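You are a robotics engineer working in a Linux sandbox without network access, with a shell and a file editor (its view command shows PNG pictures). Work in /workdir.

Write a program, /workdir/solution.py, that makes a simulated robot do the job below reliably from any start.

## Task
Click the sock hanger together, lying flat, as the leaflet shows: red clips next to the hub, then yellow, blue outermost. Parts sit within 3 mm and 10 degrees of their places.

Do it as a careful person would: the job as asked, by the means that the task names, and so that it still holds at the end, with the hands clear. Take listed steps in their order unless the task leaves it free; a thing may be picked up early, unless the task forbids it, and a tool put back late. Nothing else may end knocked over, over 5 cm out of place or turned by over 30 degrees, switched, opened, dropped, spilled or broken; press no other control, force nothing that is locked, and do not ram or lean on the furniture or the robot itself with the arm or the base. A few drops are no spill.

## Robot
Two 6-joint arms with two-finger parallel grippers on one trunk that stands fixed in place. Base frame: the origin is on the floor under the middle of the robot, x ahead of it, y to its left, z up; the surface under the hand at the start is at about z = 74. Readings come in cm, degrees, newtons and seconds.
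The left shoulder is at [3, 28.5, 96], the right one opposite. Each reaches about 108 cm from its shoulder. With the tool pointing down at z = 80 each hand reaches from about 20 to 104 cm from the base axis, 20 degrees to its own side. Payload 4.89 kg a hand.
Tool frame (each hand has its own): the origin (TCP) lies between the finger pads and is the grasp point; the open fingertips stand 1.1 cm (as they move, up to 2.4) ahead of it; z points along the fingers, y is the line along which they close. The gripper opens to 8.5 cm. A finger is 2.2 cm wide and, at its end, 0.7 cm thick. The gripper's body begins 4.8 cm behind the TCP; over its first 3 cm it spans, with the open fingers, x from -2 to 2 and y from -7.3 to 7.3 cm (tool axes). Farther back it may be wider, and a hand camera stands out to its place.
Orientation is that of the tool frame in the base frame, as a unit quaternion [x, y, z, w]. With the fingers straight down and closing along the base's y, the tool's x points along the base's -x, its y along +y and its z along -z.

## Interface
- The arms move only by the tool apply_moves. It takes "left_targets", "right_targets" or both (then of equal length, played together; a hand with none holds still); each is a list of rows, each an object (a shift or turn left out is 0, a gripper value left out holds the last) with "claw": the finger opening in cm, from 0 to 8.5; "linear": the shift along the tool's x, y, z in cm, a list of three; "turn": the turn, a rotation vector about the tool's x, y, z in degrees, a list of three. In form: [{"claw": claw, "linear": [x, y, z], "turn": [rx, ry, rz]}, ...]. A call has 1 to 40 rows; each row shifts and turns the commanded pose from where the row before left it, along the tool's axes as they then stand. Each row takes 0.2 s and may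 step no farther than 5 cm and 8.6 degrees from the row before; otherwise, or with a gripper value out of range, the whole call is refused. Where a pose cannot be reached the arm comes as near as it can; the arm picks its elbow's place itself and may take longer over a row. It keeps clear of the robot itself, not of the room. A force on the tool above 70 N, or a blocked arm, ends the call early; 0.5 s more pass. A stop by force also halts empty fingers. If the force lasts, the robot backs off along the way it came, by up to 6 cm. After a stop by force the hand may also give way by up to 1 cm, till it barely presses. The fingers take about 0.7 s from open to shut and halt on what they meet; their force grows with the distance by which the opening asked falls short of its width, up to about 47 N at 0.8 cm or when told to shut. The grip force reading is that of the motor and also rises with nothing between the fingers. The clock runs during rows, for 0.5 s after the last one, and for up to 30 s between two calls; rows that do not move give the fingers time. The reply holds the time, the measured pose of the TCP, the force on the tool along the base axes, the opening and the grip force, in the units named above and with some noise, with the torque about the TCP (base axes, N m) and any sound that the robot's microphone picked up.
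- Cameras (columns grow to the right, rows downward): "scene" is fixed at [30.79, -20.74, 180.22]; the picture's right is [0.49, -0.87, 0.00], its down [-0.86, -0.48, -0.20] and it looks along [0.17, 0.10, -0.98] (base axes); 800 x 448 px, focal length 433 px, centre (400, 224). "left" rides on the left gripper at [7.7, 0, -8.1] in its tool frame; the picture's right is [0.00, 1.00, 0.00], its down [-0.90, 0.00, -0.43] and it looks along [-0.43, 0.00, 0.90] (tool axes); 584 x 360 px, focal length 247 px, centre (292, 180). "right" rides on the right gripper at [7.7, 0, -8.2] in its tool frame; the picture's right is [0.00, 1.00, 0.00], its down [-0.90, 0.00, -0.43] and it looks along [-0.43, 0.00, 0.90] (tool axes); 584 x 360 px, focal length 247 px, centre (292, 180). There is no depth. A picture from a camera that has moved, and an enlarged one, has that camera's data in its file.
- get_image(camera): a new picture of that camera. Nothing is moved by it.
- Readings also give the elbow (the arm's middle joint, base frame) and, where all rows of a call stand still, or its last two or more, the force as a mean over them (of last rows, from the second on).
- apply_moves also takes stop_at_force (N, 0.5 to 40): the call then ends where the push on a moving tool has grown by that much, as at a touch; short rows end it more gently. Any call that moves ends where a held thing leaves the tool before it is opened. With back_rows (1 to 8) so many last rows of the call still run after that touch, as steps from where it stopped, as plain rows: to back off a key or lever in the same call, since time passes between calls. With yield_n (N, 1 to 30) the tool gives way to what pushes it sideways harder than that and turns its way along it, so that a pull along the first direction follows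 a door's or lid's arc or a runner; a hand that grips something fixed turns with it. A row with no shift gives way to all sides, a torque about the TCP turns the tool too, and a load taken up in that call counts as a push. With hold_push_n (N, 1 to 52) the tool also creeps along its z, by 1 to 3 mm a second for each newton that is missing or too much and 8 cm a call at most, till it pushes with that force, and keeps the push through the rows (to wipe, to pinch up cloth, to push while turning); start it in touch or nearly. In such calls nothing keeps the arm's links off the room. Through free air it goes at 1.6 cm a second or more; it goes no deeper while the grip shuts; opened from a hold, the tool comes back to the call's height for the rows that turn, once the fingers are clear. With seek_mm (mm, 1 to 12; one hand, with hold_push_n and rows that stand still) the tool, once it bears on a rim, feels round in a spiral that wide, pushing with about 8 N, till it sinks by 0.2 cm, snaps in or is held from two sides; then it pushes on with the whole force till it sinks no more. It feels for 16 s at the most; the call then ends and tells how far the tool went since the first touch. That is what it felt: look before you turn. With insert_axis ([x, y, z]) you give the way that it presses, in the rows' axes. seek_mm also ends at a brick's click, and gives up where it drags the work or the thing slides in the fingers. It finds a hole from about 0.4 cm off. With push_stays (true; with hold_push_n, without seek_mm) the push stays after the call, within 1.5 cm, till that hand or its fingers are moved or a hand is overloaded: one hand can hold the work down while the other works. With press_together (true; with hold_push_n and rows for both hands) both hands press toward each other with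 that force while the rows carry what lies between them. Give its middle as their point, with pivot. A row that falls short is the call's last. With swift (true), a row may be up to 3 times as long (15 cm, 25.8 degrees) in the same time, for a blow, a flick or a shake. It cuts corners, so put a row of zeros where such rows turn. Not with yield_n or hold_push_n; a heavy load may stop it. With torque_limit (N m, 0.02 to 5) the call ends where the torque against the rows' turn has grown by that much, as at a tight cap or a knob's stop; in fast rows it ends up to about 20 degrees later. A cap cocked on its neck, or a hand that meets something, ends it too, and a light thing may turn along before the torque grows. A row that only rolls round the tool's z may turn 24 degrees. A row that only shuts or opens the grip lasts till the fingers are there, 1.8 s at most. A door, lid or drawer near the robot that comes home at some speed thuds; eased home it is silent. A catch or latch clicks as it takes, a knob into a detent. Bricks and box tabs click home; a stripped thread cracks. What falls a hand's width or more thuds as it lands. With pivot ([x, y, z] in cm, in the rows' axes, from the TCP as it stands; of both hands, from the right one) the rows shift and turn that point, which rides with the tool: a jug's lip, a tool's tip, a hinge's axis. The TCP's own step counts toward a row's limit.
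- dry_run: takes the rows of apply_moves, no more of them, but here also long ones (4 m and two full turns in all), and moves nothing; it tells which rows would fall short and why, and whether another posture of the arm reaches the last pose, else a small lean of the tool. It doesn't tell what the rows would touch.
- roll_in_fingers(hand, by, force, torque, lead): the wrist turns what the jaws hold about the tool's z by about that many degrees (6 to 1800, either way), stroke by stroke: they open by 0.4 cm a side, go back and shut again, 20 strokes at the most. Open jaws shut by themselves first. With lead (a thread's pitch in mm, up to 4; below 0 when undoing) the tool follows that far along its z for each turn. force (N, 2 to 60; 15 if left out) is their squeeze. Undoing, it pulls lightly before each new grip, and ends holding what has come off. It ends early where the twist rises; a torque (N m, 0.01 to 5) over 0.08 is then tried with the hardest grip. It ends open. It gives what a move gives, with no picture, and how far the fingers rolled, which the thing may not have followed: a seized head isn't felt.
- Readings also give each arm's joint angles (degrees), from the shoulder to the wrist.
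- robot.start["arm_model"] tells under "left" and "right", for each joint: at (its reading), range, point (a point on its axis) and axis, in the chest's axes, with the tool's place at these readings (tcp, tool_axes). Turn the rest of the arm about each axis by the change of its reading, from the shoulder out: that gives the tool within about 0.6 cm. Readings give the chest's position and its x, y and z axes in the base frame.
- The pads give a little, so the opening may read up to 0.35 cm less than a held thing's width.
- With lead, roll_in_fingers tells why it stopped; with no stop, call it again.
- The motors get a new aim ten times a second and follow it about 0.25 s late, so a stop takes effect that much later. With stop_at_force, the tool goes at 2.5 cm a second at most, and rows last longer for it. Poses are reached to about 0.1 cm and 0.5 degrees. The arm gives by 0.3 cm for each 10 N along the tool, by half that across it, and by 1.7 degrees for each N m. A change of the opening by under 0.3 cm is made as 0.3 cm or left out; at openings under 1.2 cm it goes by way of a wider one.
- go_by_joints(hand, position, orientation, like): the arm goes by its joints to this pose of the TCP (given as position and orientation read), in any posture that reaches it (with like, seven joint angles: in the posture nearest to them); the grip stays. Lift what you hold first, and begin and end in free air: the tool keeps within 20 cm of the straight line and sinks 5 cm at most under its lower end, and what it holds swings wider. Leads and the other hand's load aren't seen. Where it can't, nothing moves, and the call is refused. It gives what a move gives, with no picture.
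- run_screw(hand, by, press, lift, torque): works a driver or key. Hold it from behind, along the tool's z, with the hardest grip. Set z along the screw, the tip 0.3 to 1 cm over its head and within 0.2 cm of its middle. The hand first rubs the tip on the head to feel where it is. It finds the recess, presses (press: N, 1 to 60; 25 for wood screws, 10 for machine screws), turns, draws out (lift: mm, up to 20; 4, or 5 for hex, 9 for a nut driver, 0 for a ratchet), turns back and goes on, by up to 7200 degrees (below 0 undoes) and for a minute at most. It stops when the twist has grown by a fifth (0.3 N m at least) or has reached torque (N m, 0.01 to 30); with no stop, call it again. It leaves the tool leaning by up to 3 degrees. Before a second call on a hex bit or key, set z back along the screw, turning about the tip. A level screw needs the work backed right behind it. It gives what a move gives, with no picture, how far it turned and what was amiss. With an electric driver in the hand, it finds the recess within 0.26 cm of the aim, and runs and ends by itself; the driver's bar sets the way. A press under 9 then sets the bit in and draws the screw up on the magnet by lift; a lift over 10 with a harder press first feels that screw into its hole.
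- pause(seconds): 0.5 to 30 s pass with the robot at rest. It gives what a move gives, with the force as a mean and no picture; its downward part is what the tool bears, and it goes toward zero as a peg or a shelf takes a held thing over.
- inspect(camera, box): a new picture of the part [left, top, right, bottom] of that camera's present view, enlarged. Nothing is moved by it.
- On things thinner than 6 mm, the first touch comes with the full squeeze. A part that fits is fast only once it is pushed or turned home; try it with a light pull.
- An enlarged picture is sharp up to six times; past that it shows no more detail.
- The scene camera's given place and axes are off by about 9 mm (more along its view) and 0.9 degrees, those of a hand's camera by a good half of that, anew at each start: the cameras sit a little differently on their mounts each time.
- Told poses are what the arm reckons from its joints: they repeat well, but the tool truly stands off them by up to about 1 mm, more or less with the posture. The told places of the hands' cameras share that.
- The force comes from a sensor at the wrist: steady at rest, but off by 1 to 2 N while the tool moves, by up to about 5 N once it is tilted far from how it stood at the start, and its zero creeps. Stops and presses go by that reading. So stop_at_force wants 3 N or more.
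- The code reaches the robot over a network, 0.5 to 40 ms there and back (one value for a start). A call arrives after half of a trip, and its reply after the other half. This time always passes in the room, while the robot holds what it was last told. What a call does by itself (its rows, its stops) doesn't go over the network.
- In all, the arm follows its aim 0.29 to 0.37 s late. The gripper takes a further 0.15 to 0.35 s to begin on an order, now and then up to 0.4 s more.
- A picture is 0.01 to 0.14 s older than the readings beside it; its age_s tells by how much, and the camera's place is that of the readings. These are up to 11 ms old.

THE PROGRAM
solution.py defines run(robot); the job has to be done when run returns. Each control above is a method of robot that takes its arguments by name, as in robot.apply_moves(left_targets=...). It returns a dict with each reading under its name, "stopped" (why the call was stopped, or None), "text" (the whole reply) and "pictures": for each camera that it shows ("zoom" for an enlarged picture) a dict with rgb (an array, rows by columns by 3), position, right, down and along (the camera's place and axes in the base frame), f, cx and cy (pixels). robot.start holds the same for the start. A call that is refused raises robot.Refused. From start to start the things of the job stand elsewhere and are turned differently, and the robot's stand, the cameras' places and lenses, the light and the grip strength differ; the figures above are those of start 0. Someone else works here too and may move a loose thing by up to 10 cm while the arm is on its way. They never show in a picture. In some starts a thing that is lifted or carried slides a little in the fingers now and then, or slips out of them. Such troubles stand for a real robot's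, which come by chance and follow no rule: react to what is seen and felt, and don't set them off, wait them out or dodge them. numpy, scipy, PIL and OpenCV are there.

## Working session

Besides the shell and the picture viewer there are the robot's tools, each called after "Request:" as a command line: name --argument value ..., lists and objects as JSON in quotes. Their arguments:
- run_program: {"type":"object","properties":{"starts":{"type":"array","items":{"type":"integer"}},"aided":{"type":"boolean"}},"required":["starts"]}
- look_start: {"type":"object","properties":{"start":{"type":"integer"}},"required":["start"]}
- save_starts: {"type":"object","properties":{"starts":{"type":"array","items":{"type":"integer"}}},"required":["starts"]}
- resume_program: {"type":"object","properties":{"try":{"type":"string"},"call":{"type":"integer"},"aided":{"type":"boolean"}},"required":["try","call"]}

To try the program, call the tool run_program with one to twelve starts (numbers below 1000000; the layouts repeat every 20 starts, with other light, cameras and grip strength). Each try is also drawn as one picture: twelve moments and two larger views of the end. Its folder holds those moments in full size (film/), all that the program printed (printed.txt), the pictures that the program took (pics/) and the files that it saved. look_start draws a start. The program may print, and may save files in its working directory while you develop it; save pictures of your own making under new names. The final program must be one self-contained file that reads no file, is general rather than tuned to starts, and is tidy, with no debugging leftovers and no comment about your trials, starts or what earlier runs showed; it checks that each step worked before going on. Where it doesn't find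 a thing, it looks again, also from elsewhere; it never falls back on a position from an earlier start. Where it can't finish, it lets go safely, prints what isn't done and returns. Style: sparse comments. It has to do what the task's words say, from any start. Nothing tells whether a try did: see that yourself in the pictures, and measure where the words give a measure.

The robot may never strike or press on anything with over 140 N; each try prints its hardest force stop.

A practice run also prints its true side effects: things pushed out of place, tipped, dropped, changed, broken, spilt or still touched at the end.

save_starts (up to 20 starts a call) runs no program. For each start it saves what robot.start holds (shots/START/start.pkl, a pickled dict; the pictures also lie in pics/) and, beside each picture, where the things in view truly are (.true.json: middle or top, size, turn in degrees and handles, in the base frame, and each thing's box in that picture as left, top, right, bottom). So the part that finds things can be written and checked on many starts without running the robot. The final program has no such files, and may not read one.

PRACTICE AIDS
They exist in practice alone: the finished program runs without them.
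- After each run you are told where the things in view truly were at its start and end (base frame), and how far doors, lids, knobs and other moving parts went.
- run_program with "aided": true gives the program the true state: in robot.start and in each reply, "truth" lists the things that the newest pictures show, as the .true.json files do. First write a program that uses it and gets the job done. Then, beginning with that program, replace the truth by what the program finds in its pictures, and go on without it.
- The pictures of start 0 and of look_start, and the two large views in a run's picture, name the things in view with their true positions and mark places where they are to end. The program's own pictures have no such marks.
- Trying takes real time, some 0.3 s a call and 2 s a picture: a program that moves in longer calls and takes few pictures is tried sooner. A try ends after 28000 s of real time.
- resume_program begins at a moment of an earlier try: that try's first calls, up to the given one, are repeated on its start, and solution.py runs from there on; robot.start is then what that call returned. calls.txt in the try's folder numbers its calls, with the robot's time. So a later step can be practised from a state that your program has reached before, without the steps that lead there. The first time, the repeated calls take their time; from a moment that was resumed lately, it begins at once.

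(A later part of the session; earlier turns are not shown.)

```bash
cd /workdir && cat dev/c_hand.py && cat dev/dbg.py && cat dev/off.py && cat ctx.sh
```

```text
# ---------------------------------------------------------------- moving

def tool_at(p, yaw=0.0):
    return frame(p, yaw) @ DOWN


def upright(tool):
    return tool_at(tool[:3, 3], yaw_of(tool @ DOWN))


class Hand:
    def __init__(self, robot, name, table):
        self.robot, self.name, self.table = robot, name, table
        self.fix, self.snaps, self.holding = np.eye(4), 0, None
        self.read(robot.start)
        self.aim = self.pose
        self.first = View(robot.start['pictures'][name], self.fix)
        self.mount = inv(self.pose) @ self.first.told

        model = robot.start['arm_model'][name]
        points, axes = np.array([*model['point'], model['tcp']]), np.array(model['axis'])
        in_plane = points - np.outer(points @ axes[1], axes[1])
        self.base = points[0] + robot.start['chest position']
        self.side = np.sign(self.base[1])
        self.offset = (points[-1] - points[0]) @ axes[1]
        self.span = norm(in_plane[3] - in_plane[1]) + norm(in_plane[4] - in_plane[3])
        self.wrist = norm((in_plane[-1] - in_plane[4])[:2]), (in_plane[4] - in_plane[-1])[2]
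        self.roll_limit = min(np.abs(model['range'][-1])) - 8

    def read(self, reply):
        self.reply = reply
        quat = reply[self.name + '_orientation']
        self.pose = frame(reply[self.name + '_position'], rot=Rotation.from_quat(quat).as_matrix())
        self.width = reply[self.name + '_gripper_width']
        self.force = np.array(reply[self.name + '_wrist_force'])
        self.snaps += any(line.startswith('heard') and ('snap' in line or 'click' in line)
                          for line in reply['text'].splitlines())
        return reply

    def heading(self, p):
        d = p[:2] - self.base[:2]
        return (np.arctan2(d[1], d[0]) - np.arcsin(np.clip(self.offset / norm(d), -1, 1))) / DEG

    def roll(self, pose):
        """The last joint's turn from the middle of its range, with the tool pointing down."""
        return wrap(yaw_of(pose @ DOWN) - self.heading(pose[:3, 3]))

    def spare_reach(self, p):
        d = np.asarray(p) - self.base
        out = np.sqrt(np.maximum(d[..., 0] ** 2 + d[..., 1] ** 2 - self.offset ** 2, 0)) - self.wrist[0]
        return 0.98 * self.span - np.hypot(out, d[..., 2] + self.wrist[1])

    def reaches(self, pose):
        return self.spare_reach(pose[:3, 3]) > 0 and abs(self.roll(pose)) < self.roll_limit

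    def between(self, a, b, shares):
        """Poses on the way from a to b, turning the way round that the last joint allows."""
        turn = self.roll(b) - self.roll(a) + self.heading(b[:3, 3]) - self.heading(a[:3, 3])
        lean_a, lean_b = gap(inv(upright(a)) @ a), gap(inv(upright(b)) @ b)
        return [tool_at(a[:3, 3] + t * (b[:3, 3] - a[:3, 3]), yaw_of(a @ DOWN) + t * turn)
                @ nudge(lean_a + t * (lean_b - lean_a)) for t in shares]

    def path(self, goals):
        poses = [self.aim]
        for goal in goals:
            marks = self.between(poses[-1], goal, np.linspace(0, 1, 5))
            moves = np.array([gap(inv(a) @ b) for a, b in zip(marks, marks[1:])])
            rows = max(norm(moves[:, :3], axis=1).sum() / 3.5, norm(moves[:, 3:], axis=1).sum() / (6.5 * DEG))
            t = np.linspace(0, 1, int(np.ceil(rows - 0.02)) + 2)[1:]
            poses += self.between(poses[-1], goal, t - 0.25 * np.sin(2 * np.pi * t) / (2 * np.pi))
        return poses[1:]

    def play(self, poses, claw=None, **options):
        for first in range(0, len(poses), 40):
            rows, aim = [], self.aim
            for pose in poses[first:first + 40]:
                d = gap(inv(aim) @ pose)
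                rows.append({'linear': d[:3].tolist(), 'turn': (d[3:] / DEG).tolist()})
                if claw is not None:
                    rows[-1]['claw'] = float(claw)
                aim = pose
            reply = self.read(self.robot.apply_moves(**{self.name + '_targets': rows}, **options))
            self.aim = self.pose if reply['stopped'] else aim
            if reply['stopped']:
                break
        return reply

    def move(self, *goals, claw=None):
        """Moves through free air and comes to rest; says whether it got there."""
        reply = self.play(self.path(goals) + [goals[-1]] * 2, claw)
        miss = gap(inv(self.aim) @ self.pose)
        there = norm(miss[:3]) < 0.5 and norm(miss[3:]) < 2 * DEG
        self.aim = self.aim @ nudge(miss * (0.3 if there else 1))
        return there and not reply['stopped']

    def travel(self, goal, claw=None):
        """Goes up first and comes down last."""
        z = max(self.aim[2, 3], goal[2, 3], self.table + 7.5)
        legs = [raised(T, z - T[2, 3]) for T in (self.aim, goal) if z > T[2, 3] + 0.3]
        return self.move(*legs, goal, claw=claw)

    def feel(self, goal, newtons):
        """Moves slowly until it is there or meets this force; says whether something stopped it."""
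        n = int(np.ceil(norm(goal[:3, 3] - self.aim[:3, 3]) / 0.25 + 0.01))
        poses = self.between(self.aim, goal, np.linspace(0, 1, n + 1)[1:])
        return bool(self.play(poses, stop_at_force=newtons)['stopped'])

    def grip(self, width):
        self.play([self.aim] * 3, width)

    def park(self):
        home = tool_at((45, 50 * self.side, self.table + 32))
        if norm(home[:3, 3] - self.aim[:3, 3]) > 2:
            self.travel(home)

    def preview(self, tool):
        """The view that the camera would have from this pose of the tool."""
        view = copy.copy(self.first)
        view.pose, view.blockers = tool @ self.mount @ self.fix, [(gripper_shape(self.width), tool)]
        return view

    def look(self, points=None):
        """A picture from this hand's camera, enlarged to the given points."""
        if points is None:
            picture = self.robot.get_image(camera=self.name)['pictures'][self.name]
        else:
            size = np.array(self.first.rgb.shape[1::-1])
            u = np.clip(self.preview(self.pose).project(points), 0, size)
            half = size / 2 * np.clip(((np.ptp(u, axis=0) + 16) / size).max(), 1 / 6, 1)
            middle = np.clip((u.min(0) + u.max(0)) / 2, half, size - half)
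            box = [round(v) for v in (*(middle - half), *(middle + half))]
            picture = self.robot.inspect(camera=self.name, box=box)['pictures']['zoom']
        view = View(picture, self.fix)
        view.tool = view.told @ inv(self.mount)
        view.blockers.append((gripper_shape(self.width), view.tool))
        return view




# ================= development hooks
import os as _os, pickle as _pickle, time as _time, sys as _sys, traceback as _tb
_N=[0]; _LOG=open('log.txt','w'); _T0=_time.time()
def log(*a): print(*a,file=_LOG,flush=True)
_print=print
def print(*a,**k):
    _print(*a,**k)
    if 'file' not in k: log('>>>',*a)
def overlay(view,items,name):
    img=view.rgb.copy()
    for (shape,pose,bl),col in zip(items,[(255,0,255),(255,128,0),(0,0,255)]*4):
        for q in view.edges(shape,pose,bl)[1]:
            cv2.circle(img,tuple(np.round(q*8).astype(int)),6,col,-1,cv2.LINE_AA,3)
    _N[0]+=1
    cv2.imwrite('ov%03d_%s.jpg'%(_N[0],name.replace(' ','_')),img[...,::-1])
def f3(T):
    g=gap(T); return '[%.2f %.2f %.2f | %.1f %.1f %.1f]'%(*g[:3],*g[3:]/DEG)
def _kind(shape): return next((k for k,s in SHAPES.items() if s is shape),'joined')
_VIEWS=[]
def _wrap(cls,name,after):
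    f=getattr(cls,name)
    def g(self,*a,**k):
        r=f(self,*a,**k); after(self,r,_sys._getframe(1).f_code.co_name,*a,**k); return r
    setattr(cls,name,g)
def _a(v,m,who,shape,guess,*a,**k):
    overlay(v,[(shape,m.pose,k.get('blockers',()))],who+'_'+_kind(shape))
    log('  ov%03d'%_N[0],who,_kind(shape),'score %.2f n %d'%(m.score,m.count),'moved',f3(inv(guess)@m.pose),'at',np.round(m.pose[:3,3],2),'yaw %.1f tilt %.1f'%(yaw_of(m.pose),tilt_of(m.pose)))
_wrap(View,'find',_a)
def _a(v,m,who,shape,held):
    overlay(v,[(shape,m.pose,())],who+'_held_'+_kind(shape))
    log('  ov%03d'%_N[0],who,'held',_kind(shape),'score %.2f n %d'%(m.score,m.count),'moved',f3(inv(v.tool@held)@m.pose))
_wrap(View,'find_held',_a)
def _a(h,r,who,poses,claw=None,**k):
    extra=[l for l in r['text'].split('\n') if l.startswith(('heard','stopped'))]
    fr=_sys._getframe(2); names=[]
    while fr and len(names)<3:
        if fr.f_code.co_name not in('g','persist'): names.append(fr.f_code.co_name)
        fr=fr.f_back
    log('    t%.0f'%r['time'],h.name[0],'<'.join(names),np.round(h.pose[:3,3],2),'yaw %.0f'%yaw_of(h.pose@DOWN),'miss',np.round(h.pose[:3,3]-poses[-1][:3,3],2),'F',h.force,'w',h.width,r['stopped'] or '',extra or '')
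_wrap(Hand,'play',_a)
def _a(h,v,who,*a,**k):
    _VIEWS.append(dict(hand=h.name,who=who,n=_N[0]+1,jpg=cv2.imencode('.png',v.rgb)[1],f=v.f,centre=v.centre,told=v.told,pose=v.pose,tool=v.tool,width=h.width,table=h.table))
_wrap(Hand,'look',_a)
def _a(j,r,who,hand): log('calibrated',hand.name,f3(hand.fix),'table %.2f'%hand.table)
_wrap(Job,'calibrate',_a)
_ls=least_squares
def least_squares(*a,**k):
    r=_ls(*a,**k); log('  residual %.1f'%np.abs(r.fun).max()); return r
def _a(j,r,who):
    cv2.imwrite('map.png',np.dstack([j.bare*120,j.bare*120+stamp(j.others())*100,np.clip(j.leaflet*20,0,255).astype(np.uint8)])[::-1,::-1]); log('survey lost',[p.name for p in j.parts if p.lost])
_wrap(Job,'survey',_a)
def _a(j,r,who,hand,part): log('  CHECK',part.name,f3(inv(part.target())@part.pose))
_wrap(Job,'check',_a)
def _a(j,r,who,part): log('MOUNTED',part.name,'real %.0f'%(_time.time()-_T0))
_wrap(Job,'mount',_a)
def _a(j,r,who,hand,part,held): log('  THREAD',r,'above seat',f3(inv(part.target())@hand.pose@held))
_wrap(Job,'thread',_a)
_run=run
def run(robot):
    try: _run(robot)
    except Exception: log(_tb.format_exc()); raise
    finally:
        _pickle.dump(_VIEWS,open('views.pkl','wb'))
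import sys,pickle,time,glob,re
exec(open('/workdir/dev/a_geom.py').read()); exec(open('/workdir/dev/b_vis.py').read()); exec(open('/workdir/dev/c_hand.py').read()); exec(open('/workdir/dev/d_job.py').read())
def f3(T):
    g=gap(T); return '[%5.2f %5.2f %5.2f | %4.1f %4.1f %4.1f]'%(*g[:3],*g[3:]/DEG)
def load(run):
    return pickle.load(open(f'/workdir/runs/{run}/views.pkl','rb'))
def mkview(d):
    T=d['told']
    pic=dict(rgb=cv2.imdecode(d['jpg'],1),f=d['f'],cx=d['centre'][0]+.5,cy=d['centre'][1]+.5,right=T[:3,0],down=T[:3,1],along=T[:3,2],position=T[:3,3])
    v=View(pic,inv(T)@d['pose']); v.tool=d['tool']; v.blockers.append((gripper_shape(d['width']),v.tool)); return v
def draw(view,items,k=1.0):
    img=cv2.resize(view.rgb,None,fx=k,fy=k,interpolation=cv2.INTER_CUBIC)
    for (shape,pose,bl),col in zip(items,[(255,0,255),(255,128,0),(0,0,255)]*4):
        for q in view.edges(shape,pose,bl)[1]:
            cv2.circle(img,tuple(np.round(((q+.5)*k-.5)*8).astype(int)),7,col,-1,cv2.LINE_AA,3)
    return img
def sheet(ims,cols=2,out='/tmp/s.png'):
    while len(ims)%cols: ims.append(ims[0]*0)
    cv2.imwrite(out,np.vstack([np.hstack(ims[k:k+cols]) for k in range(0,len(ims),cols)])[...,::-1])
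def entries(run):
    V={d['n']:d for d in load(run)}; out=[]
    for l in open(f'/workdir/runs/{run}/log.txt'):
        m=re.match(r'\s+ov(\d+) (\w+) (held )?(.+?) score ([\d.]+) n (\d+) moved \[(.*?)\]( at \[(.*?)\] yaw (\S+))?',l)
        if m:
            n=int(m[1]); k=max(j for j in V if j<=n)
            out.append(dict(n=n,who=m[2],held=bool(m[3]),kind=m[4],score=float(m[5]),d=V[k],pose=frame([float(x) for x in m[9].split()],float(m[10])) if m[8] else None))
    return out
#!/bin/bash
# context before each retry
for d in "$@"; do echo "== $d"; grep -B${B:-9} "Trying again\|Stopped" $d/log.txt | sed 's/stopped in row [0-9]* ([a-z]* hand): the force on the tool changed.*/FORCE/; s/<mount<do//; s/  */ /g' | cut -c1-${W:-140}; done
```

```bash
cd /workdir && cat dev/d_job.py
```

```text
# ---------------------------------------------------------------- the job

TABLE = 74.0
LIFT = 3.2
HARDEST_PRESS = 58
# Ways to take a part: x, y, height of the fingertips, yaw, width. The first is close enough to the eye to press with.
GRIPS = {
    'hub': [(0, 0, 0.6, 90, 5.4), (0, -2.2, 0.6, 90, 4.0)],
    'right arm': [(1.3, 0, 0.6, 0, 2.2), (7.3, -0.26, 0.15, 0, 2.7), (11.7, -0.26, 0.15, 0, 2.7)],
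    'left arm': [(-1.3, 0, 0.6, 0, 2.2), (-7.3, -0.26, 0.15, 0, 2.7), (-11.7, -0.26, 0.15, 0, 2.7)],
    'hook': [(0, 0.5, 0.6, 90, 2.3), (0, 3.0, 0.3, 90, 1.0), (2.45, 7.2, 0.3, 90, 0.9)],
    'cover': [(0, 0, 0.25, 90, 5.4)],
    'clip': [(0, -0.5, 0.6, 90, 1.8), (0, -3.4, 0.4, 90, 1.8)],
}
CLIP_COLOURS = ('red', 'yellow', 'blue')
HAND_CORNERS = np.array([(x, y, z) for x, w, z in ((-3, 7.5, -4.5), (3, 7.5, -4.5), (11, 3, -6)) for y in (-w, w)])


    """This attempt came to nothing; the step may be tried anew."""


class Failed(Exception):
    pass


class Part:
    def __init__(self, name, kind, colour, base=None, seat=(0, 0, 0)):
        self.name, self.kind, self.colour, self.base = name, kind, colour, base
        self.shape, self.seat = SHAPES[kind], frame(seat)
        self.place = base.place @ self.seat if base else self.seat
        self.pose, self.lost, self.mounted, self.misses = None, True, base is None, 0

    def target(self):
        return self.base.pose @ self.seat

    def outline(self, near=None, within=4.5):
        points = self.shape.point[::3]
        return points if near is None else points[norm((points - near)[:, :2], axis=1) < within]


def tool_for(pose, held):
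    """Where the tool goes to bring a held part to this pose; it leans only if it must."""
    tool = pose @ inv(held)
    if tilt_of(tool @ DOWN) < 2.5:
        tool = upright(tool)
    return frame(pose[:3, 3] - at(tool, held[:3, 3])) @ tool


class Job:
    def __init__(self, robot):
        self.hands = [Hand(robot, name, TABLE) for name in ('left', 'right')]
        self.hub = hub = Part('hub', 'hub', 'white')
        arms = {k: Part(name, name, 'teal', hub, (2.1 * k, 0, 0)) for k, name in ((1, 'right arm'), (-1, 'left arm'))}
        self.parts = [hub, *arms.values(), Part('hook', 'hook', 'teal', hub, (0, 2.4, 0)),
                      Part('cover', 'cover', 'white', hub, (0, 0, 1.4))]
        self.parts += [Part(f'{colour} clip of the {arm.name}', 'clip', colour, arm, (x * k, -0.8, 0))
                       for colour, x in zip(CLIP_COLOURS, (5, 9.5, 14)) for k, arm in arms.items()]
        self.bare = np.zeros(GRID.shape[:2], np.uint8)
        self.leaflet = np.zeros(GRID.shape[:2])

    def do(self):
        self.survey()
        first, second = sorted(self.hands, key=lambda hand: norm(hand.base - self.hub.pose[:3, 3]))
        self.persist(self.calibrate, first)
        self.persist(self.make_room, [first])
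        self.persist(self.calibrate, second)
        for part in self.parts[1:]:
            self.persist(self.mount, part)

    def persist(self, step, *args):
        for _ in range(12):
            try:
                return step(*args)
            except Again as trouble:
                print('Trying again:', trouble)
                last = trouble
        raise Failed(last)

    def use(self, hand):
        for other in self.hands:
            if other is not hand:
                other.park()
        return hand

    def nearest_hand(self, pose):
        return min(self.hands, key=lambda hand: norm(hand.base - pose[:3, 3]))

    def others(self, *parts):
        return [(p.shape, p.pose) for p in self.parts if p not in parts and not p.lost]

    def hanger(self):
        return [p for p in self.parts if p.mounted]

    def place(self, part, pose):
        """Notes where a part is; what is clicked to it goes along."""
        for other in self.hanger() if part.mounted else [part]:
            other.pose, other.lost = pose @ inv(part.place) @ other.place, False

    def lose(self, part, why):
        for other in self.hanger() if part.mounted else [part]:
            other.lost, other.misses = True, 0
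        return Again(f'the {part.name} {why}')

    # ------------------------------------------------------------ finding

    def survey(self):
        for hand in self.hands:
            hand.move(raised(hand.aim, max(0, hand.table + 34 - hand.aim[2, 3])))
        wood, edges = self.bare > 0, self.bare > 0
        for hand in self.hands:
            for x in (42, 66):
                hand.travel(tool_at((x, 22 * hand.side, hand.table + 34)), 8.5)
                view = hand.look()
                warm, sharp = view.wood(hand.table)
                wood, edges = wood | warm, edges | sharp
                self.recognise(hand, view, self.parts, 0.14)
        self.find(self.hub)

        hub = self.hub.pose[:2, 3]
        from_hub = norm(GRID - hub, axis=2)
        _, blots, stats, _ = cv2.connectedComponentsWithStats((~wood | edges).astype(np.uint8))
        bare = (blots == 0) | (stats[blots, cv2.CC_STAT_AREA] < 5 / CELL ** 2) | (from_hub < 6.5)
        _, patches = cv2.connectedComponents(cv2.morphologyEx(bare.astype(np.uint8), cv2.MORPH_OPEN, square(11)))
        self.bare = (patches == read_map(patches, hub)).astype(np.uint8)

        # The leaflet leans back from where the bare table ends behind the hub.
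        behind = np.maximum.accumulate((self.bare == 0) & (GRID[..., 0] > hub[0]), axis=0)
        behind &= (self.bare[np.searchsorted(GRID[:, 0, 0], hub[0])] > 0) & (np.abs(GRID[..., 1] - hub[1]) < 25)
        self.leaflet = 2 * CELL * cv2.distanceTransform(behind.astype(np.uint8), cv2.DIST_L2, 5)

    def recognise(self, hand, view, parts, least):
        """Looks for lost parts in a wide view and confirms each in an enlarged one."""
        for part in parts:
            if not part.lost:
                continue
            shape, colour = part.shape, part.colour
            if part.mounted and len(self.hanger()) > 1:
                shape, colour = joined([(p.shape, p.place) for p in self.hanger()]), 'teal'
            alike = [(p.shape, p.pose) for p in self.parts if not p.lost and p.colour == colour]
            ignore = (cv2.dilate(stamp(alike), square(5)) > 0) | (self.leaflet > 3)
            for merit, guess in view.spot(shape, colour, hand.table + 0.3, ignore):
                if merit < least or not view.shows(at(guess, shape.corners)).mean() > 0.7:
                    continue
                close = hand.look(at(guess, shape.corners))
                yaws = range(0, 360, 10) if shape is SHAPES['hub'] else (0, -4, 4, 180, 176, 184)
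                match = close.find(shape, guess, 1.5, yaws, LOOSE)
                if self.credible(hand, close, part, match, 0.72):
                    self.place(part, self.settled(hand, part, match.pose))
                    break

    def credible(self, hand, view, part, match, score):
        if match.score < score or match.count < 40 or not -1.5 < match.pose[2, 3] - hand.table < 4:
            return False
        if part.kind != 'clip':
            return True
        rgb = view.colour_at(part.shape, match.pose)
        return rgb is None or max(CLIP_COLOURS, key=lambda colour: tint(rgb, colour)) == part.colour

    def settled(self, hand, part, pose):
        if part.mounted:
            return levelled(pose, hand.table + part.place[2, 3])
        return levelled(pose, pose[2, 3]) if tilt_of(pose) * DEG * part.shape.radius < 0.2 else pose

    def find(self, part):
        if not part.lost:
            return
        places = [] if part.pose is None else [(*at(part.pose, part.shape.middle)[:2] + shift, height)
                                                for shift, height in (((-3, 0), 16), ((-6, 0), 34))]
        places += [(x, y, 34) for y in (0, 30, -30) for x in (46, 64)]
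        for x, y, height in places:
            hand = self.use(self.nearest_hand(frame((x, y, 0))))
            hand.travel(tool_at((x, y, hand.table + height)), 8.5)
            self.recognise(hand, hand.look(), [part], 0.05)
            if not part.lost:
                return
        raise Failed(f'the {part.name} is nowhere to be seen')

    def measure(self, hand, part):
        view = hand.look(at(part.pose, part.outline()))
        match = view.find(part.shape, part.pose, 1.4, spread=FLAT if part.mounted else LOOSE, blockers=self.others(part))
        if not self.credible(hand, view, part, match, 0.7):
            raise self.lose(part, 'is not where it was')
        self.place(part, self.settled(hand, part, match.pose))

    def room(self, *parts):
        """For each cell, the distance to the nearest thing but these parts."""
        return CELL * cv2.distanceTransform(self.bare & (1 - stamp(self.others(*parts))), cv2.DIST_L2, 5)

    def near_leaflet(self, hand, tools, points):
        points = np.concatenate([at(tool, np.r_[points, HAND_CORNERS]) for tool in tools])
        return (read_map(self.leaflet, points + (1.5, 0, 0)) > np.maximum(points[:, 2] - hand.table, 0.5)).any()

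    # ------------------------------------------------------------ getting ready

    def calibrate(self, hand):
        """Finds how the camera sits, from views all round the hub and a touch of the table."""
        hub, seen = self.hub, []
        self.find(hub)
        self.use(hand)
        for yaw, ahead, height in ((0, 3, 12.5), (-70, 5, 7.5), (70, 5, 7.5), (0, 0, 7.5)):
            hand.travel(tool_at(hub.pose[:3, 3] + at(frame(yaw=yaw), (ahead, 0, height)), yaw), 8.5)
            view = hand.look(at(hub.pose, hub.shape.corners * 1.3))
            match = view.find(hub.shape, hub.pose, 1.8, (0, -4, 4), (2, 2, 0.6, 0.03, 0.03, 0.3))
            if match.score < 0.6:
                raise self.lose(hub, 'is not where it was')
            cover = inv(match.info + 0.01 * np.eye(6)) + np.diag([0.02] * 3 + [0.001] * 3) ** 2
            seen.append((view.told, inv(view.pose) @ match.pose, np.linalg.cholesky(inv(cover)).T))

        def hub_pose(x):
            return levelled(hub.pose, hand.table) @ frame((x[6], x[7], 0), x[8])

        def errors(x):
            return np.concatenate([x[:6] / (1, 1, 1, 0.02, 0.02, 0.02)] +
                                  [weight @ gap(inv(told @ nudge(x[:6]) @ part) @ hub_pose(x)) for told, part, weight in seen])

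        result = least_squares(errors, np.zeros(9))
        if np.abs(result.fun).max() > 8:
            raise self.lose(hub, 'did not lie still')

        spots = GRID[self.room() > 3.5]
        spot = spots[norm(spots - hub.pose[:2, 3] + (7, 0), axis=1).argmin()]
        touch = tool_at((*spot, hand.table + tip(0)))
        hand.travel(raised(touch, 2), 0)
        touched = hand.feel(raised(touch, -2), 4)
        rise = hand.pose[2, 3] - touch[2, 3]
        hand.move(raised(touch, 5))
        if not touched:
            raise Again('the table was not felt')
        hand.fix = inv(hand.mount) @ frame((0, 0, -rise)) @ hand.mount @ nudge(result.x[:6])
        self.place(hub, raised(hub_pose(result.x), rise))
        hand.table += rise

    def make_room(self, hands):
        """Shifts the hanger if it has no room where it lies or a seat is out of reach."""
        self.find(self.hub)
        room, now = self.room(*self.hanger()), self.hub.pose
        outline = np.concatenate([at(p.place, p.shape.corners) for p in self.parts])
        seats = [(self.nearest_hand(p.pose), p.place[:3, 3] + 7 * UP) for p in self.parts if not p.mounted and not p.lost]

        def margin(places, yaw):
            body = places[:, None] + at(frame(yaw=yaw), outline)
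            margins = [read_map(room, body).min(1) - 0.4, read_map(room, body + (3.5, 0, 0)).min(1) - 0.4]
            return np.min(margins + [hand.spare_reach(places + at(frame(yaw=yaw), p)) - 2 for hand, p in seats], axis=0)

        if margin(now[None, :3, 3], yaw_of(now))[0] > 0:
            return
        shifts = np.array([(x, y, 0) for x in range(-20, 21) for y in range(-16, 17)], float)
        options = []
        for yaw in range(-130, -49, 5):
            merit = np.minimum(margin(now[:3, 3] + shifts, yaw), 2) - 0.05 * norm(shifts, axis=1)
            options.append((merit.max() - 0.005 * abs(wrap(yaw - yaw_of(now))), yaw, merit.argmax()))
        _, yaw, k = max(options)
        if margin(now[None, :3, 3] + shifts[k], yaw)[0] < margin(now[None, :3, 3], yaw_of(now))[0] + 0.5:
            return
        handle = [p for p in self.hanger() if p.kind in ('hub', 'right arm', 'cover')][-1]
        hand = self.use(min(hands, key=lambda h: norm(h.base - now[:3, 3])))
        goal = frame(now[:3, 3] + shifts[k], yaw) @ handle.place
        held, _ = self.pick(hand, handle, goal)
        self.put_down(hand, handle, held, goal, 0.5)
        self.measure(hand, handle)

    # ------------------------------------------------------------ handling

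    def fingers_fit(self, part, tool, width):
        tips = [(x, k * (width / 2 + y), tip(width)) for x in np.linspace(-1.1, 1.1, 5) for y in (0.1, 0.8, 1.45) for k in (1, -1)]
        return not any(blocked(at(inv(pose) @ tool, tips), at(inv(pose), tool[:3, 3] + 100 * UP), shape.solids, 0.05).any()
                       for shape, pose in self.others(part))

    def choose_grip(self, hand, part, goal):
        options = []
        for turn in range(0, 180, 30) if part.kind == 'cover' and not part.mounted else [0]:
            for rank, (x, y, z, yaw, width) in enumerate(GRIPS[part.kind]):
                for flip in (0, 180):
                    grip = tool_at((x, y, z + tip(width)), yaw + flip)
                    start, end = part.pose @ frame(yaw=turn) @ grip, goal @ grip
                    a, b = hand.roll(start), hand.roll(end)
                    cost = (300 * rank + 0.3 * (abs(a) + abs(b)) + 0.5 * abs(a - b) + 200 * (not hand.reaches(end))
                            + 2000 * (not self.fingers_fit(part, start, width)))
                    if hand.reaches(start):
                        options.append((cost, turn, grip, width, rank))
        if not options:
            raise Failed(f'the {part.name} is out of reach')
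        options.sort(key=lambda option: option[0])
        return options[part.misses % len(options)][1:]

    def pick(self, hand, part, goal):
        """Grips a part; gives its pose in the hand, and whether the grip is one to press with."""
        turn, grip, width, rank = self.choose_grip(hand, part, goal)
        part.pose = part.pose @ frame(yaw=turn)
        hand.travel(upright(raised(part.pose @ grip, 6)), width + 1.4)
        self.measure(hand, part)
        tool = part.pose @ grip
        hand.move(tool @ frame((0, 0, -1.9)))
        hand.feel(tool, 6)
        if norm(hand.pose[:3, 3] - tool[:3, 3]) < 0.35:
            hand.grip(0)
            view = hand.look(at(part.pose, part.outline(grip[:3, 3])))
            match = view.find_held(part.shape, inv(view.tool) @ part.pose)
            if abs(hand.width - width) < 0.35 and match.score > 0.65:
                hand.holding, part.misses = (part, hand.width), 0
                return inv(view.tool) @ match.pose, rank == 0
        self.let_go(hand, width)
        self.measure(hand, part)
        part.misses += 1
        raise Again(f'the fingers did not get the {part.name}')

    def let_go(self, hand, width):
        hand.aim, hand.holding = hand.pose, None
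        hand.play([hand.aim] * 2, min(8.5, width + 1))
        hand.move(hand.aim @ frame((0, 0, -1.5)), upright(raised(hand.aim, 6)))

    def keep_hold(self, hand, held):
        part, width = hand.holding
        if abs(hand.width - width) > 0.35 or 'left the tool' in str(hand.reply['stopped']):
            self.place(part, levelled(hand.pose @ held, hand.table))
            self.let_go(hand, width)
            raise self.lose(part, 'slipped out')

    def carry(self, hand, held, goal, lift):
        part = hand.holding[0]
        start = raised(hand.aim, lift)
        for back in (0, 4, 8, 12):
            way = [start] + [frame((-back, 0, 0)) @ T for T in (start, goal) if back] + [goal]
            if not self.near_leaflet(hand, hand.path(way), at(held, part.shape.corners)):
                break
        else:
            way = [start, goal]
        there = hand.move(*way)
        self.keep_hold(hand, held)
        return there

    def put_down(self, hand, part, held, pose, lift):
        tool = tool_for(pose, held)
        self.carry(hand, held, raised(tool, lift), lift)
        hand.feel(raised(hand.aim, -lift - 1.5), 4)
        self.keep_hold(hand, held)
        self.place(part, self.settled(hand, part, hand.pose @ held))
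        self.let_go(hand, hand.width)

    def put_aside(self, hand, part, held):
        """Lays a held part flat on bare table, turned as it is wanted where the wrist allows."""
        room, here = self.room(part), hand.pose @ held
        body = np.r_[part.outline(), at(inv(held), [(x, y, 0) for x in (-1.5, 1.5) for y in (-3.5, 3.5)])]
        places = np.c_[GRID[::6, ::6].reshape(-1, 2), np.full(GRID[::6, ::6, 0].size, hand.table)]
        places = places[(read_map(room, places) > 1) & (hand.spare_reach(places + 8 * UP) > 4)]
        options = []
        for turn in range(-150, 181, 30):
            yaw = yaw_of(part.target()) + turn
            clear = read_map(room, places[:, None] + at(frame(yaw=yaw), body)).min(1)
            merit = (np.minimum(clear, 2) - 0.02 * norm(places - here[:3, 3], axis=1)
                     - 0.02 * norm(places - part.target()[:3, 3], axis=1))
            pose = frame(places[merit.argmax()], yaw)
            if hand.reaches(pose @ inv(held)):
                options.append((merit.max() - 0.004 * abs(turn), pose))
        self.put_down(hand, part, held, max(options, key=lambda option: option[0])[1], LIFT)

    # ------------------------------------------------------------ clicking

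    def mount(self, part):
        self.find(part)
        self.make_room(self.hands)
        here, there = part.pose[:3, 3] + 8 * UP, part.target()[:3, 3] + 6 * UP
        hand = self.use(min(self.hands, key=lambda h: norm(here - h.base) + 100 * (h.spare_reach(here) < 0)
                            + 50 * (h.spare_reach(there) < 0)))
        held, firm = self.pick(hand, part, part.target())
        snaps = hand.snaps
        if not (hand.reaches(tool_for(part.target(), held)) and self.thread(hand, part, held)):
            self.put_aside(hand, part, held)
            raise Again(f'the {part.name} needs another grip')
        if firm:
            self.press(hand, snaps)
        self.let_go(hand, hand.holding[1])
        self.check(hand, part)
        if hand.snaps == snaps:
            tool = part.pose @ tool_at((0, 0, part.shape.corners[:, 2].max() + tip(0)), GRIPS[part.kind][0][3])
            tool = min(tool, tool @ spin('z', 180), key=lambda T: abs(hand.roll(T)))
            hand.travel(raised(tool, 1.2), 0)
            hand.feel(raised(tool, -0.3), 6)
            self.press(hand, snaps)
            hand.aim = hand.pose
            hand.move(raised(hand.aim, 6), claw=6)
            self.check(hand, part)
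        if hand.snaps == snaps:
            raise Again(f'the {part.name} did not click')
        part.mounted = True

    def vantage(self, hand, part, held):
        """A pose above the seat from which the camera sees much of it past the held part."""
        base, target = part.base, part.target()
        above = raised(tool_for(target, held), LIFT - part.seat[2, 3] / 2)
        options = []
        for ahead in (0, 2.5, 5):
            for side in (0, -2.2, 2.2, -4.4, 4.4):
                tool = frame(upright(above)[:3, :3] @ (-ahead, side, 0)) @ above
                blockers = self.others(part, base) + [(part.shape, tool @ held)]
                points = hand.preview(tool).edges(base.shape, base.pose, blockers)[0]
                seen = (norm((points - part.seat[:3, 3])[:, :2], axis=1) < 3.6).sum()
                risky = not hand.reaches(tool) or self.near_leaflet(hand, [tool], at(held, part.shape.corners))
                options.append((seen * (1 - 0.04 * np.hypot(ahead, side)) - 1000 * risky, tool))
        return max(options, key=lambda option: option[0])[1]

    def thread(self, hand, part, held):
        """Sets the held part on its stud; says whether it went on. Keeps its pose in the hand up to date."""
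        base = part.base
        for lift in (LIFT, 2, 2):
            self.carry(hand, held, self.vantage(hand, part, held), lift)
            view = hand.look(np.r_[at(base.pose, base.outline(part.seat[:3, 3])), at(hand.pose @ held, part.outline(0, 3.5))])
            mine = view.find_held(part.shape, held)
            if mine.score < 0.65:
                hand.play([hand.aim])
                self.keep_hold(hand, held)
                return False
            held[:] = inv(view.tool) @ mine.pose
            match = view.find(base.shape, base.pose, blockers=self.others(part, base) + [(part.shape, mine.pose)])
            if match.score < 0.65:
                self.put_down(hand, part, held, part.pose, 1)
                raise self.lose(self.hub, 'is not where it was')
            self.place(base, self.settled(hand, base, match.pose))

            tool = tool_for(part.target(), held)
            if tilt_of(tool @ DOWN) > 20:
                return False
            hand.move(raised(tool, hand.aim[2, 3] - tool[2, 3]), raised(tool, 1.2))
            self.keep_hold(hand, held)
            hand.feel(raised(tool, -0.3), 6)
            self.keep_hold(hand, held)
            if hand.pose[2, 3] - tool[2, 3] < 0.35:
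                return True
        return False

    def press(self, hand, snaps):
        for _ in range(14):
            if hand.snaps > snaps or hand.force[2] > HARDEST_PRESS - 6:
                break
            if hand.play([raised(hand.aim, -0.25)])['stopped']:
                break

    def check(self, hand, part):
        """Sees that the part lies on its seat."""
        base, part.pose = part.base, part.target()
        view = hand.look(at(part.pose, np.r_[part.outline(0, 7), (4, 4, 0) * np.c_[rect(-1, 1, -1, 1), np.zeros(4)]]))
        mine = view.find(part.shape, part.pose, spread=LOOSE, blockers=self.others(part))
        if mine.score < 0.65:
            raise self.lose(part, 'is not on its seat')
        part.pose = mine.pose
        match = view.find(base.shape, base.pose, blockers=self.others(base))
        if match.score > 0.65:
            self.place(base, self.settled(hand, base, match.pose))
        off = gap(inv(part.target()) @ part.pose)
        if norm(off[:3]) > 0.3 or norm(off[3:5] if part.kind == 'cover' else off[3:]) > 8 * DEG:
            raise Again(f'the {part.name} is not on its seat')

    def clear(self):
        for hand in self.hands:
            if hand.holding:
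                hand.feel(raised(hand.aim, hand.table + tip(hand.width) - hand.aim[2, 3]), 4)
                self.let_go(hand, hand.width)
            hand.park()


def run(robot):
    job = Job(robot)
    try:
        job.do()
    except (Failed, robot.Refused) as trouble:
        print('Stopped:', trouble)
    job.clear()
    missing = [part.name for part in job.parts if not part.mounted]
    print('Not clicked on: ' + ', '.join(missing) if missing else 'The hanger is clicked together.')
```

View /workdir/start0/pics/000_scene.png

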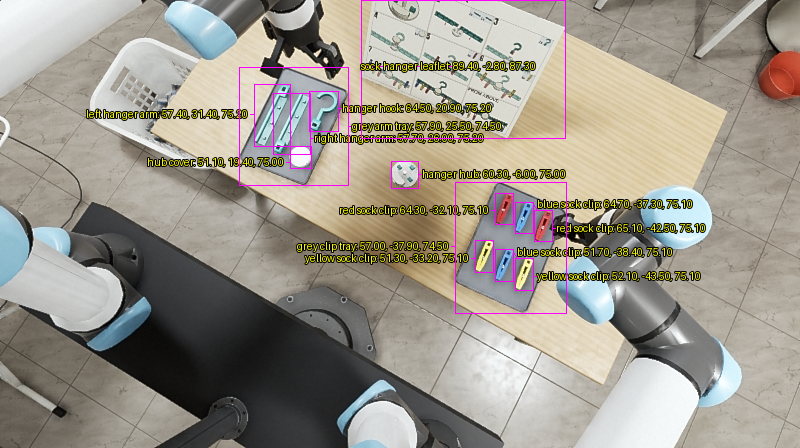

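```bash
cd /workdir && ls; ls runs; ls runs/011_start8 | head -30; cat /tmp/t.py; cd runs; B=12 ../ctx.sh 011_start16 011_start17 | head -120
```

```text
__pycache__
ctx.sh
dev
mk.sh
pics
runs
shots
solution.py
start0
002_start3
003_start3
004_start3
005_start3
006_start3
007_start3
008_start0
008_start1
008_start11
008_start16
008_start17
008_start18
008_start2
008_start4
008_start5
008_start7
008_start8
008_start9
009_start3
010_start0
011_start16
011_start17
011_start18
011_start3
011_start5
011_start8
calls.txt
film
film.png
log.txt
map.png
ov001_recognise_hub.jpg
ov002_recognise_right_arm.jpg
ov003_recognise_left_arm.jpg
ov004_recognise_hook.jpg
ov005_recognise_cover.jpg
ov006_recognise_clip.jpg
ov007_recognise_clip.jpg
ov008_recognise_clip.jpg
ov009_recognise_clip.jpg
ov010_recognise_clip.jpg
ov011_recognise_clip.jpg
ov012_calibrate_hub.jpg
ov013_calibrate_hub.jpg
ov014_calibrate_hub.jpg
ov015_calibrate_hub.jpg
ov016_measure_hub.jpg
ov017_pick_held_hub.jpg
ov018_measure_hub.jpg
ov019_calibrate_hub.jpg
ov020_calibrate_hub.jpg
ov021_calibrate_hub.jpg
ov022_calibrate_hub.jpg
ov023_measure_right_arm.jpg
ov024_pick_held_right_arm.jpg
ov025_thread_held_right_arm.jpg
exec(open('/workdir/dev/off.py').read())
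for run in sys.argv[1:]:
    print(run); held=None
    for e in entries(run):
        sh=SHAPES.get(e['kind'])
        if e['who']=='measure':
            v=mkview(e['d']); p=e['pose']; eye=v.pose[:3,3]; z=e['d']['table']+(0.5 if p[2,3]>74.25 else 0)
            c=at(p,sh.middle*(1,1,0)); p=frame((c-eye)*(z-c[2])/(c[2]-eye[2]))@p
            m=v.find(sh,p,0.5,spread=(2,2,.001,1e-4,1e-4,.3)); pose=m.pose
            m2=v.fit(sh,pose,pose,LOOSE)
            line='%3d %-9s %.2f/%.2f z%5.2f'%(e['n'],e['kind'],m.score,m2.score,m2.pose[2,3]-z)
        elif e['held']:
            v=mkview(e['d'])
            if e['who']=='pick':
                m=v.best(sh,[pose],0.1,(.5,.5,.03,.01,.01,.1),()); held=inv(v.tool)@m.pose
                line+=' pick %.2f n%3d'%(m.score,m.count)
            else:
                g=v.tool@held
                a=v.best(sh,[g],0.1,(.05,.05,.02,.005,.005,.02),()); b=v.best(sh,[g],0.1,(.5,.5,.4,.1,.1,.1),())
                print(line,'| %.2f %.2f n%3d'%(a.score,b.score,b.count),f3(inv(g)@b.pose))
== 011_start16
 t180 l press [71.48 9.21 77.07] yaw 20 miss [-0.04 0.02 0.86] F [-1.2 0.2 15.7] w 2.28 
 t181 l press [71.49 9.2 77.05] yaw 20 miss [-0.03 0.01 1.09] F [-4.9 1. 23.7] w 2.28 
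 t181 l press [71.51 9.19 77.04] yaw 20 miss [-0.01 0. 1.33] F [-1.9 1.4 24.8] w 2.28 
 t182 l press [71.51 9.2 76.96] yaw 20 miss [-0.01 0.01 1.5 ] F [-4.6 1.8 28.5] w 2.28 ['heard: snap']
 t184 l let_go [71.5 9.21 76.96] yaw 20 miss [-0.01 0.01 0. ] F [-0.1 0.1 0.2] w 3.36 
 t186 l move<let_go<mount [71.47 9.27 81.5 ] yaw 20 miss [-0.04 0.07 -1.46] F [-0.3 -0.2 0.8] w 3.36 
 ov047 check hook score 0.93 n 165 moved [0.06 0.13 -0.00 | 0.8 -0.3 -0.2] at [70.93 9.12 73.97] yaw -70.1 tilt 0.8
 ov048 check hub score 0.94 n 71 moved [0.05 0.09 0.01 | 0.0 0.0 -0.0] at [68.64 8.29 73.98] yaw -69.9 tilt 0.0
 CHECK hook [0.00 0.03 -0.00 | 0.8 -0.3 -0.2]
MOUNTED hook real 239
 t190 l move<travel<pick [59.2 34.55 83.34] yaw 30 miss [-0.02 -0.04 -0. ] F [-0.1 -0.9 0.7] w 6.88 
 ov049 measure cover score 0.49 n 164 moved [-0.07 0.10 0.42 | -0.1 -0.1 -3.0] at [59.27 34.7 75.5 ] yaw -63.0 tilt 0.1
>>> Trying again: the cover is not where it was
== 011_start17
 ov029 check hub score 0.85 n 188 moved [-0.09 -0.10 0.03 | 0.0 0.0 -1.4] at [55.14 10.37 74.02] yaw -121.4 tilt 0.0
 CHECK right arm [0.02 -0.01 0.02 | -0.3 -0.3 1.3]
MOUNTED right arm real 150
 t134 l move<travel<pick [65.19 49.52 82.54] yaw -7 miss [-0.03 -0. 0.03] F [ 0.8 -0.7 0. ] w 3.6 
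 ov030 measure left arm score 0.79 n 272 moved [0.42 1.06 0.56 | -0.8 -1.7 0.6] at [67.06 50.38 74.06] yaw -6.0 tilt 1.8
 t136 l move<pick<mount [65.61 50.55 78.98] yaw -6 miss [-0.02 -0.04 0.05] F [ 1. -0.5 0. ] w 3.6 
 t138 l feel<pick<mount [65.74 50.54 77.06] yaw -6 miss [ 0.06 -0.02 0.03] F [ 1.2 0.1 -0.2] w 3.6 
 t140 l grip<pick<mount [65.73 50.54 77.06] yaw -6 miss [ 0.05 -0.02 0.03] F [ 1.3 0.8 -0.1] w 2.73 
 ov031 pick held left arm score 0.76 n 99 moved [-0.05 0.29 0.18 | -0.8 -1.2 1.4]
 t141 l let_go<pick<mount [65.74 50.54 77.07] yaw -6 miss [0.01 0. 0.01] F [1.4 0. 0. ] w 3.18 
 t143 l move<let_go<pick [65.71 50.54 83.06] yaw -6 miss [-0.02 0. 0. ] F [ 1.3 0.2 -1.1] w 3.18 
 ov032 measure left arm score 0.94 n 309 moved [-0.32 0.34 0.47 | 0.9 1.9 0.9] at [66.76 50.75 74.52] yaw -5.1 tilt 0.3
>>> Trying again: the fingers did not get the left arm
```

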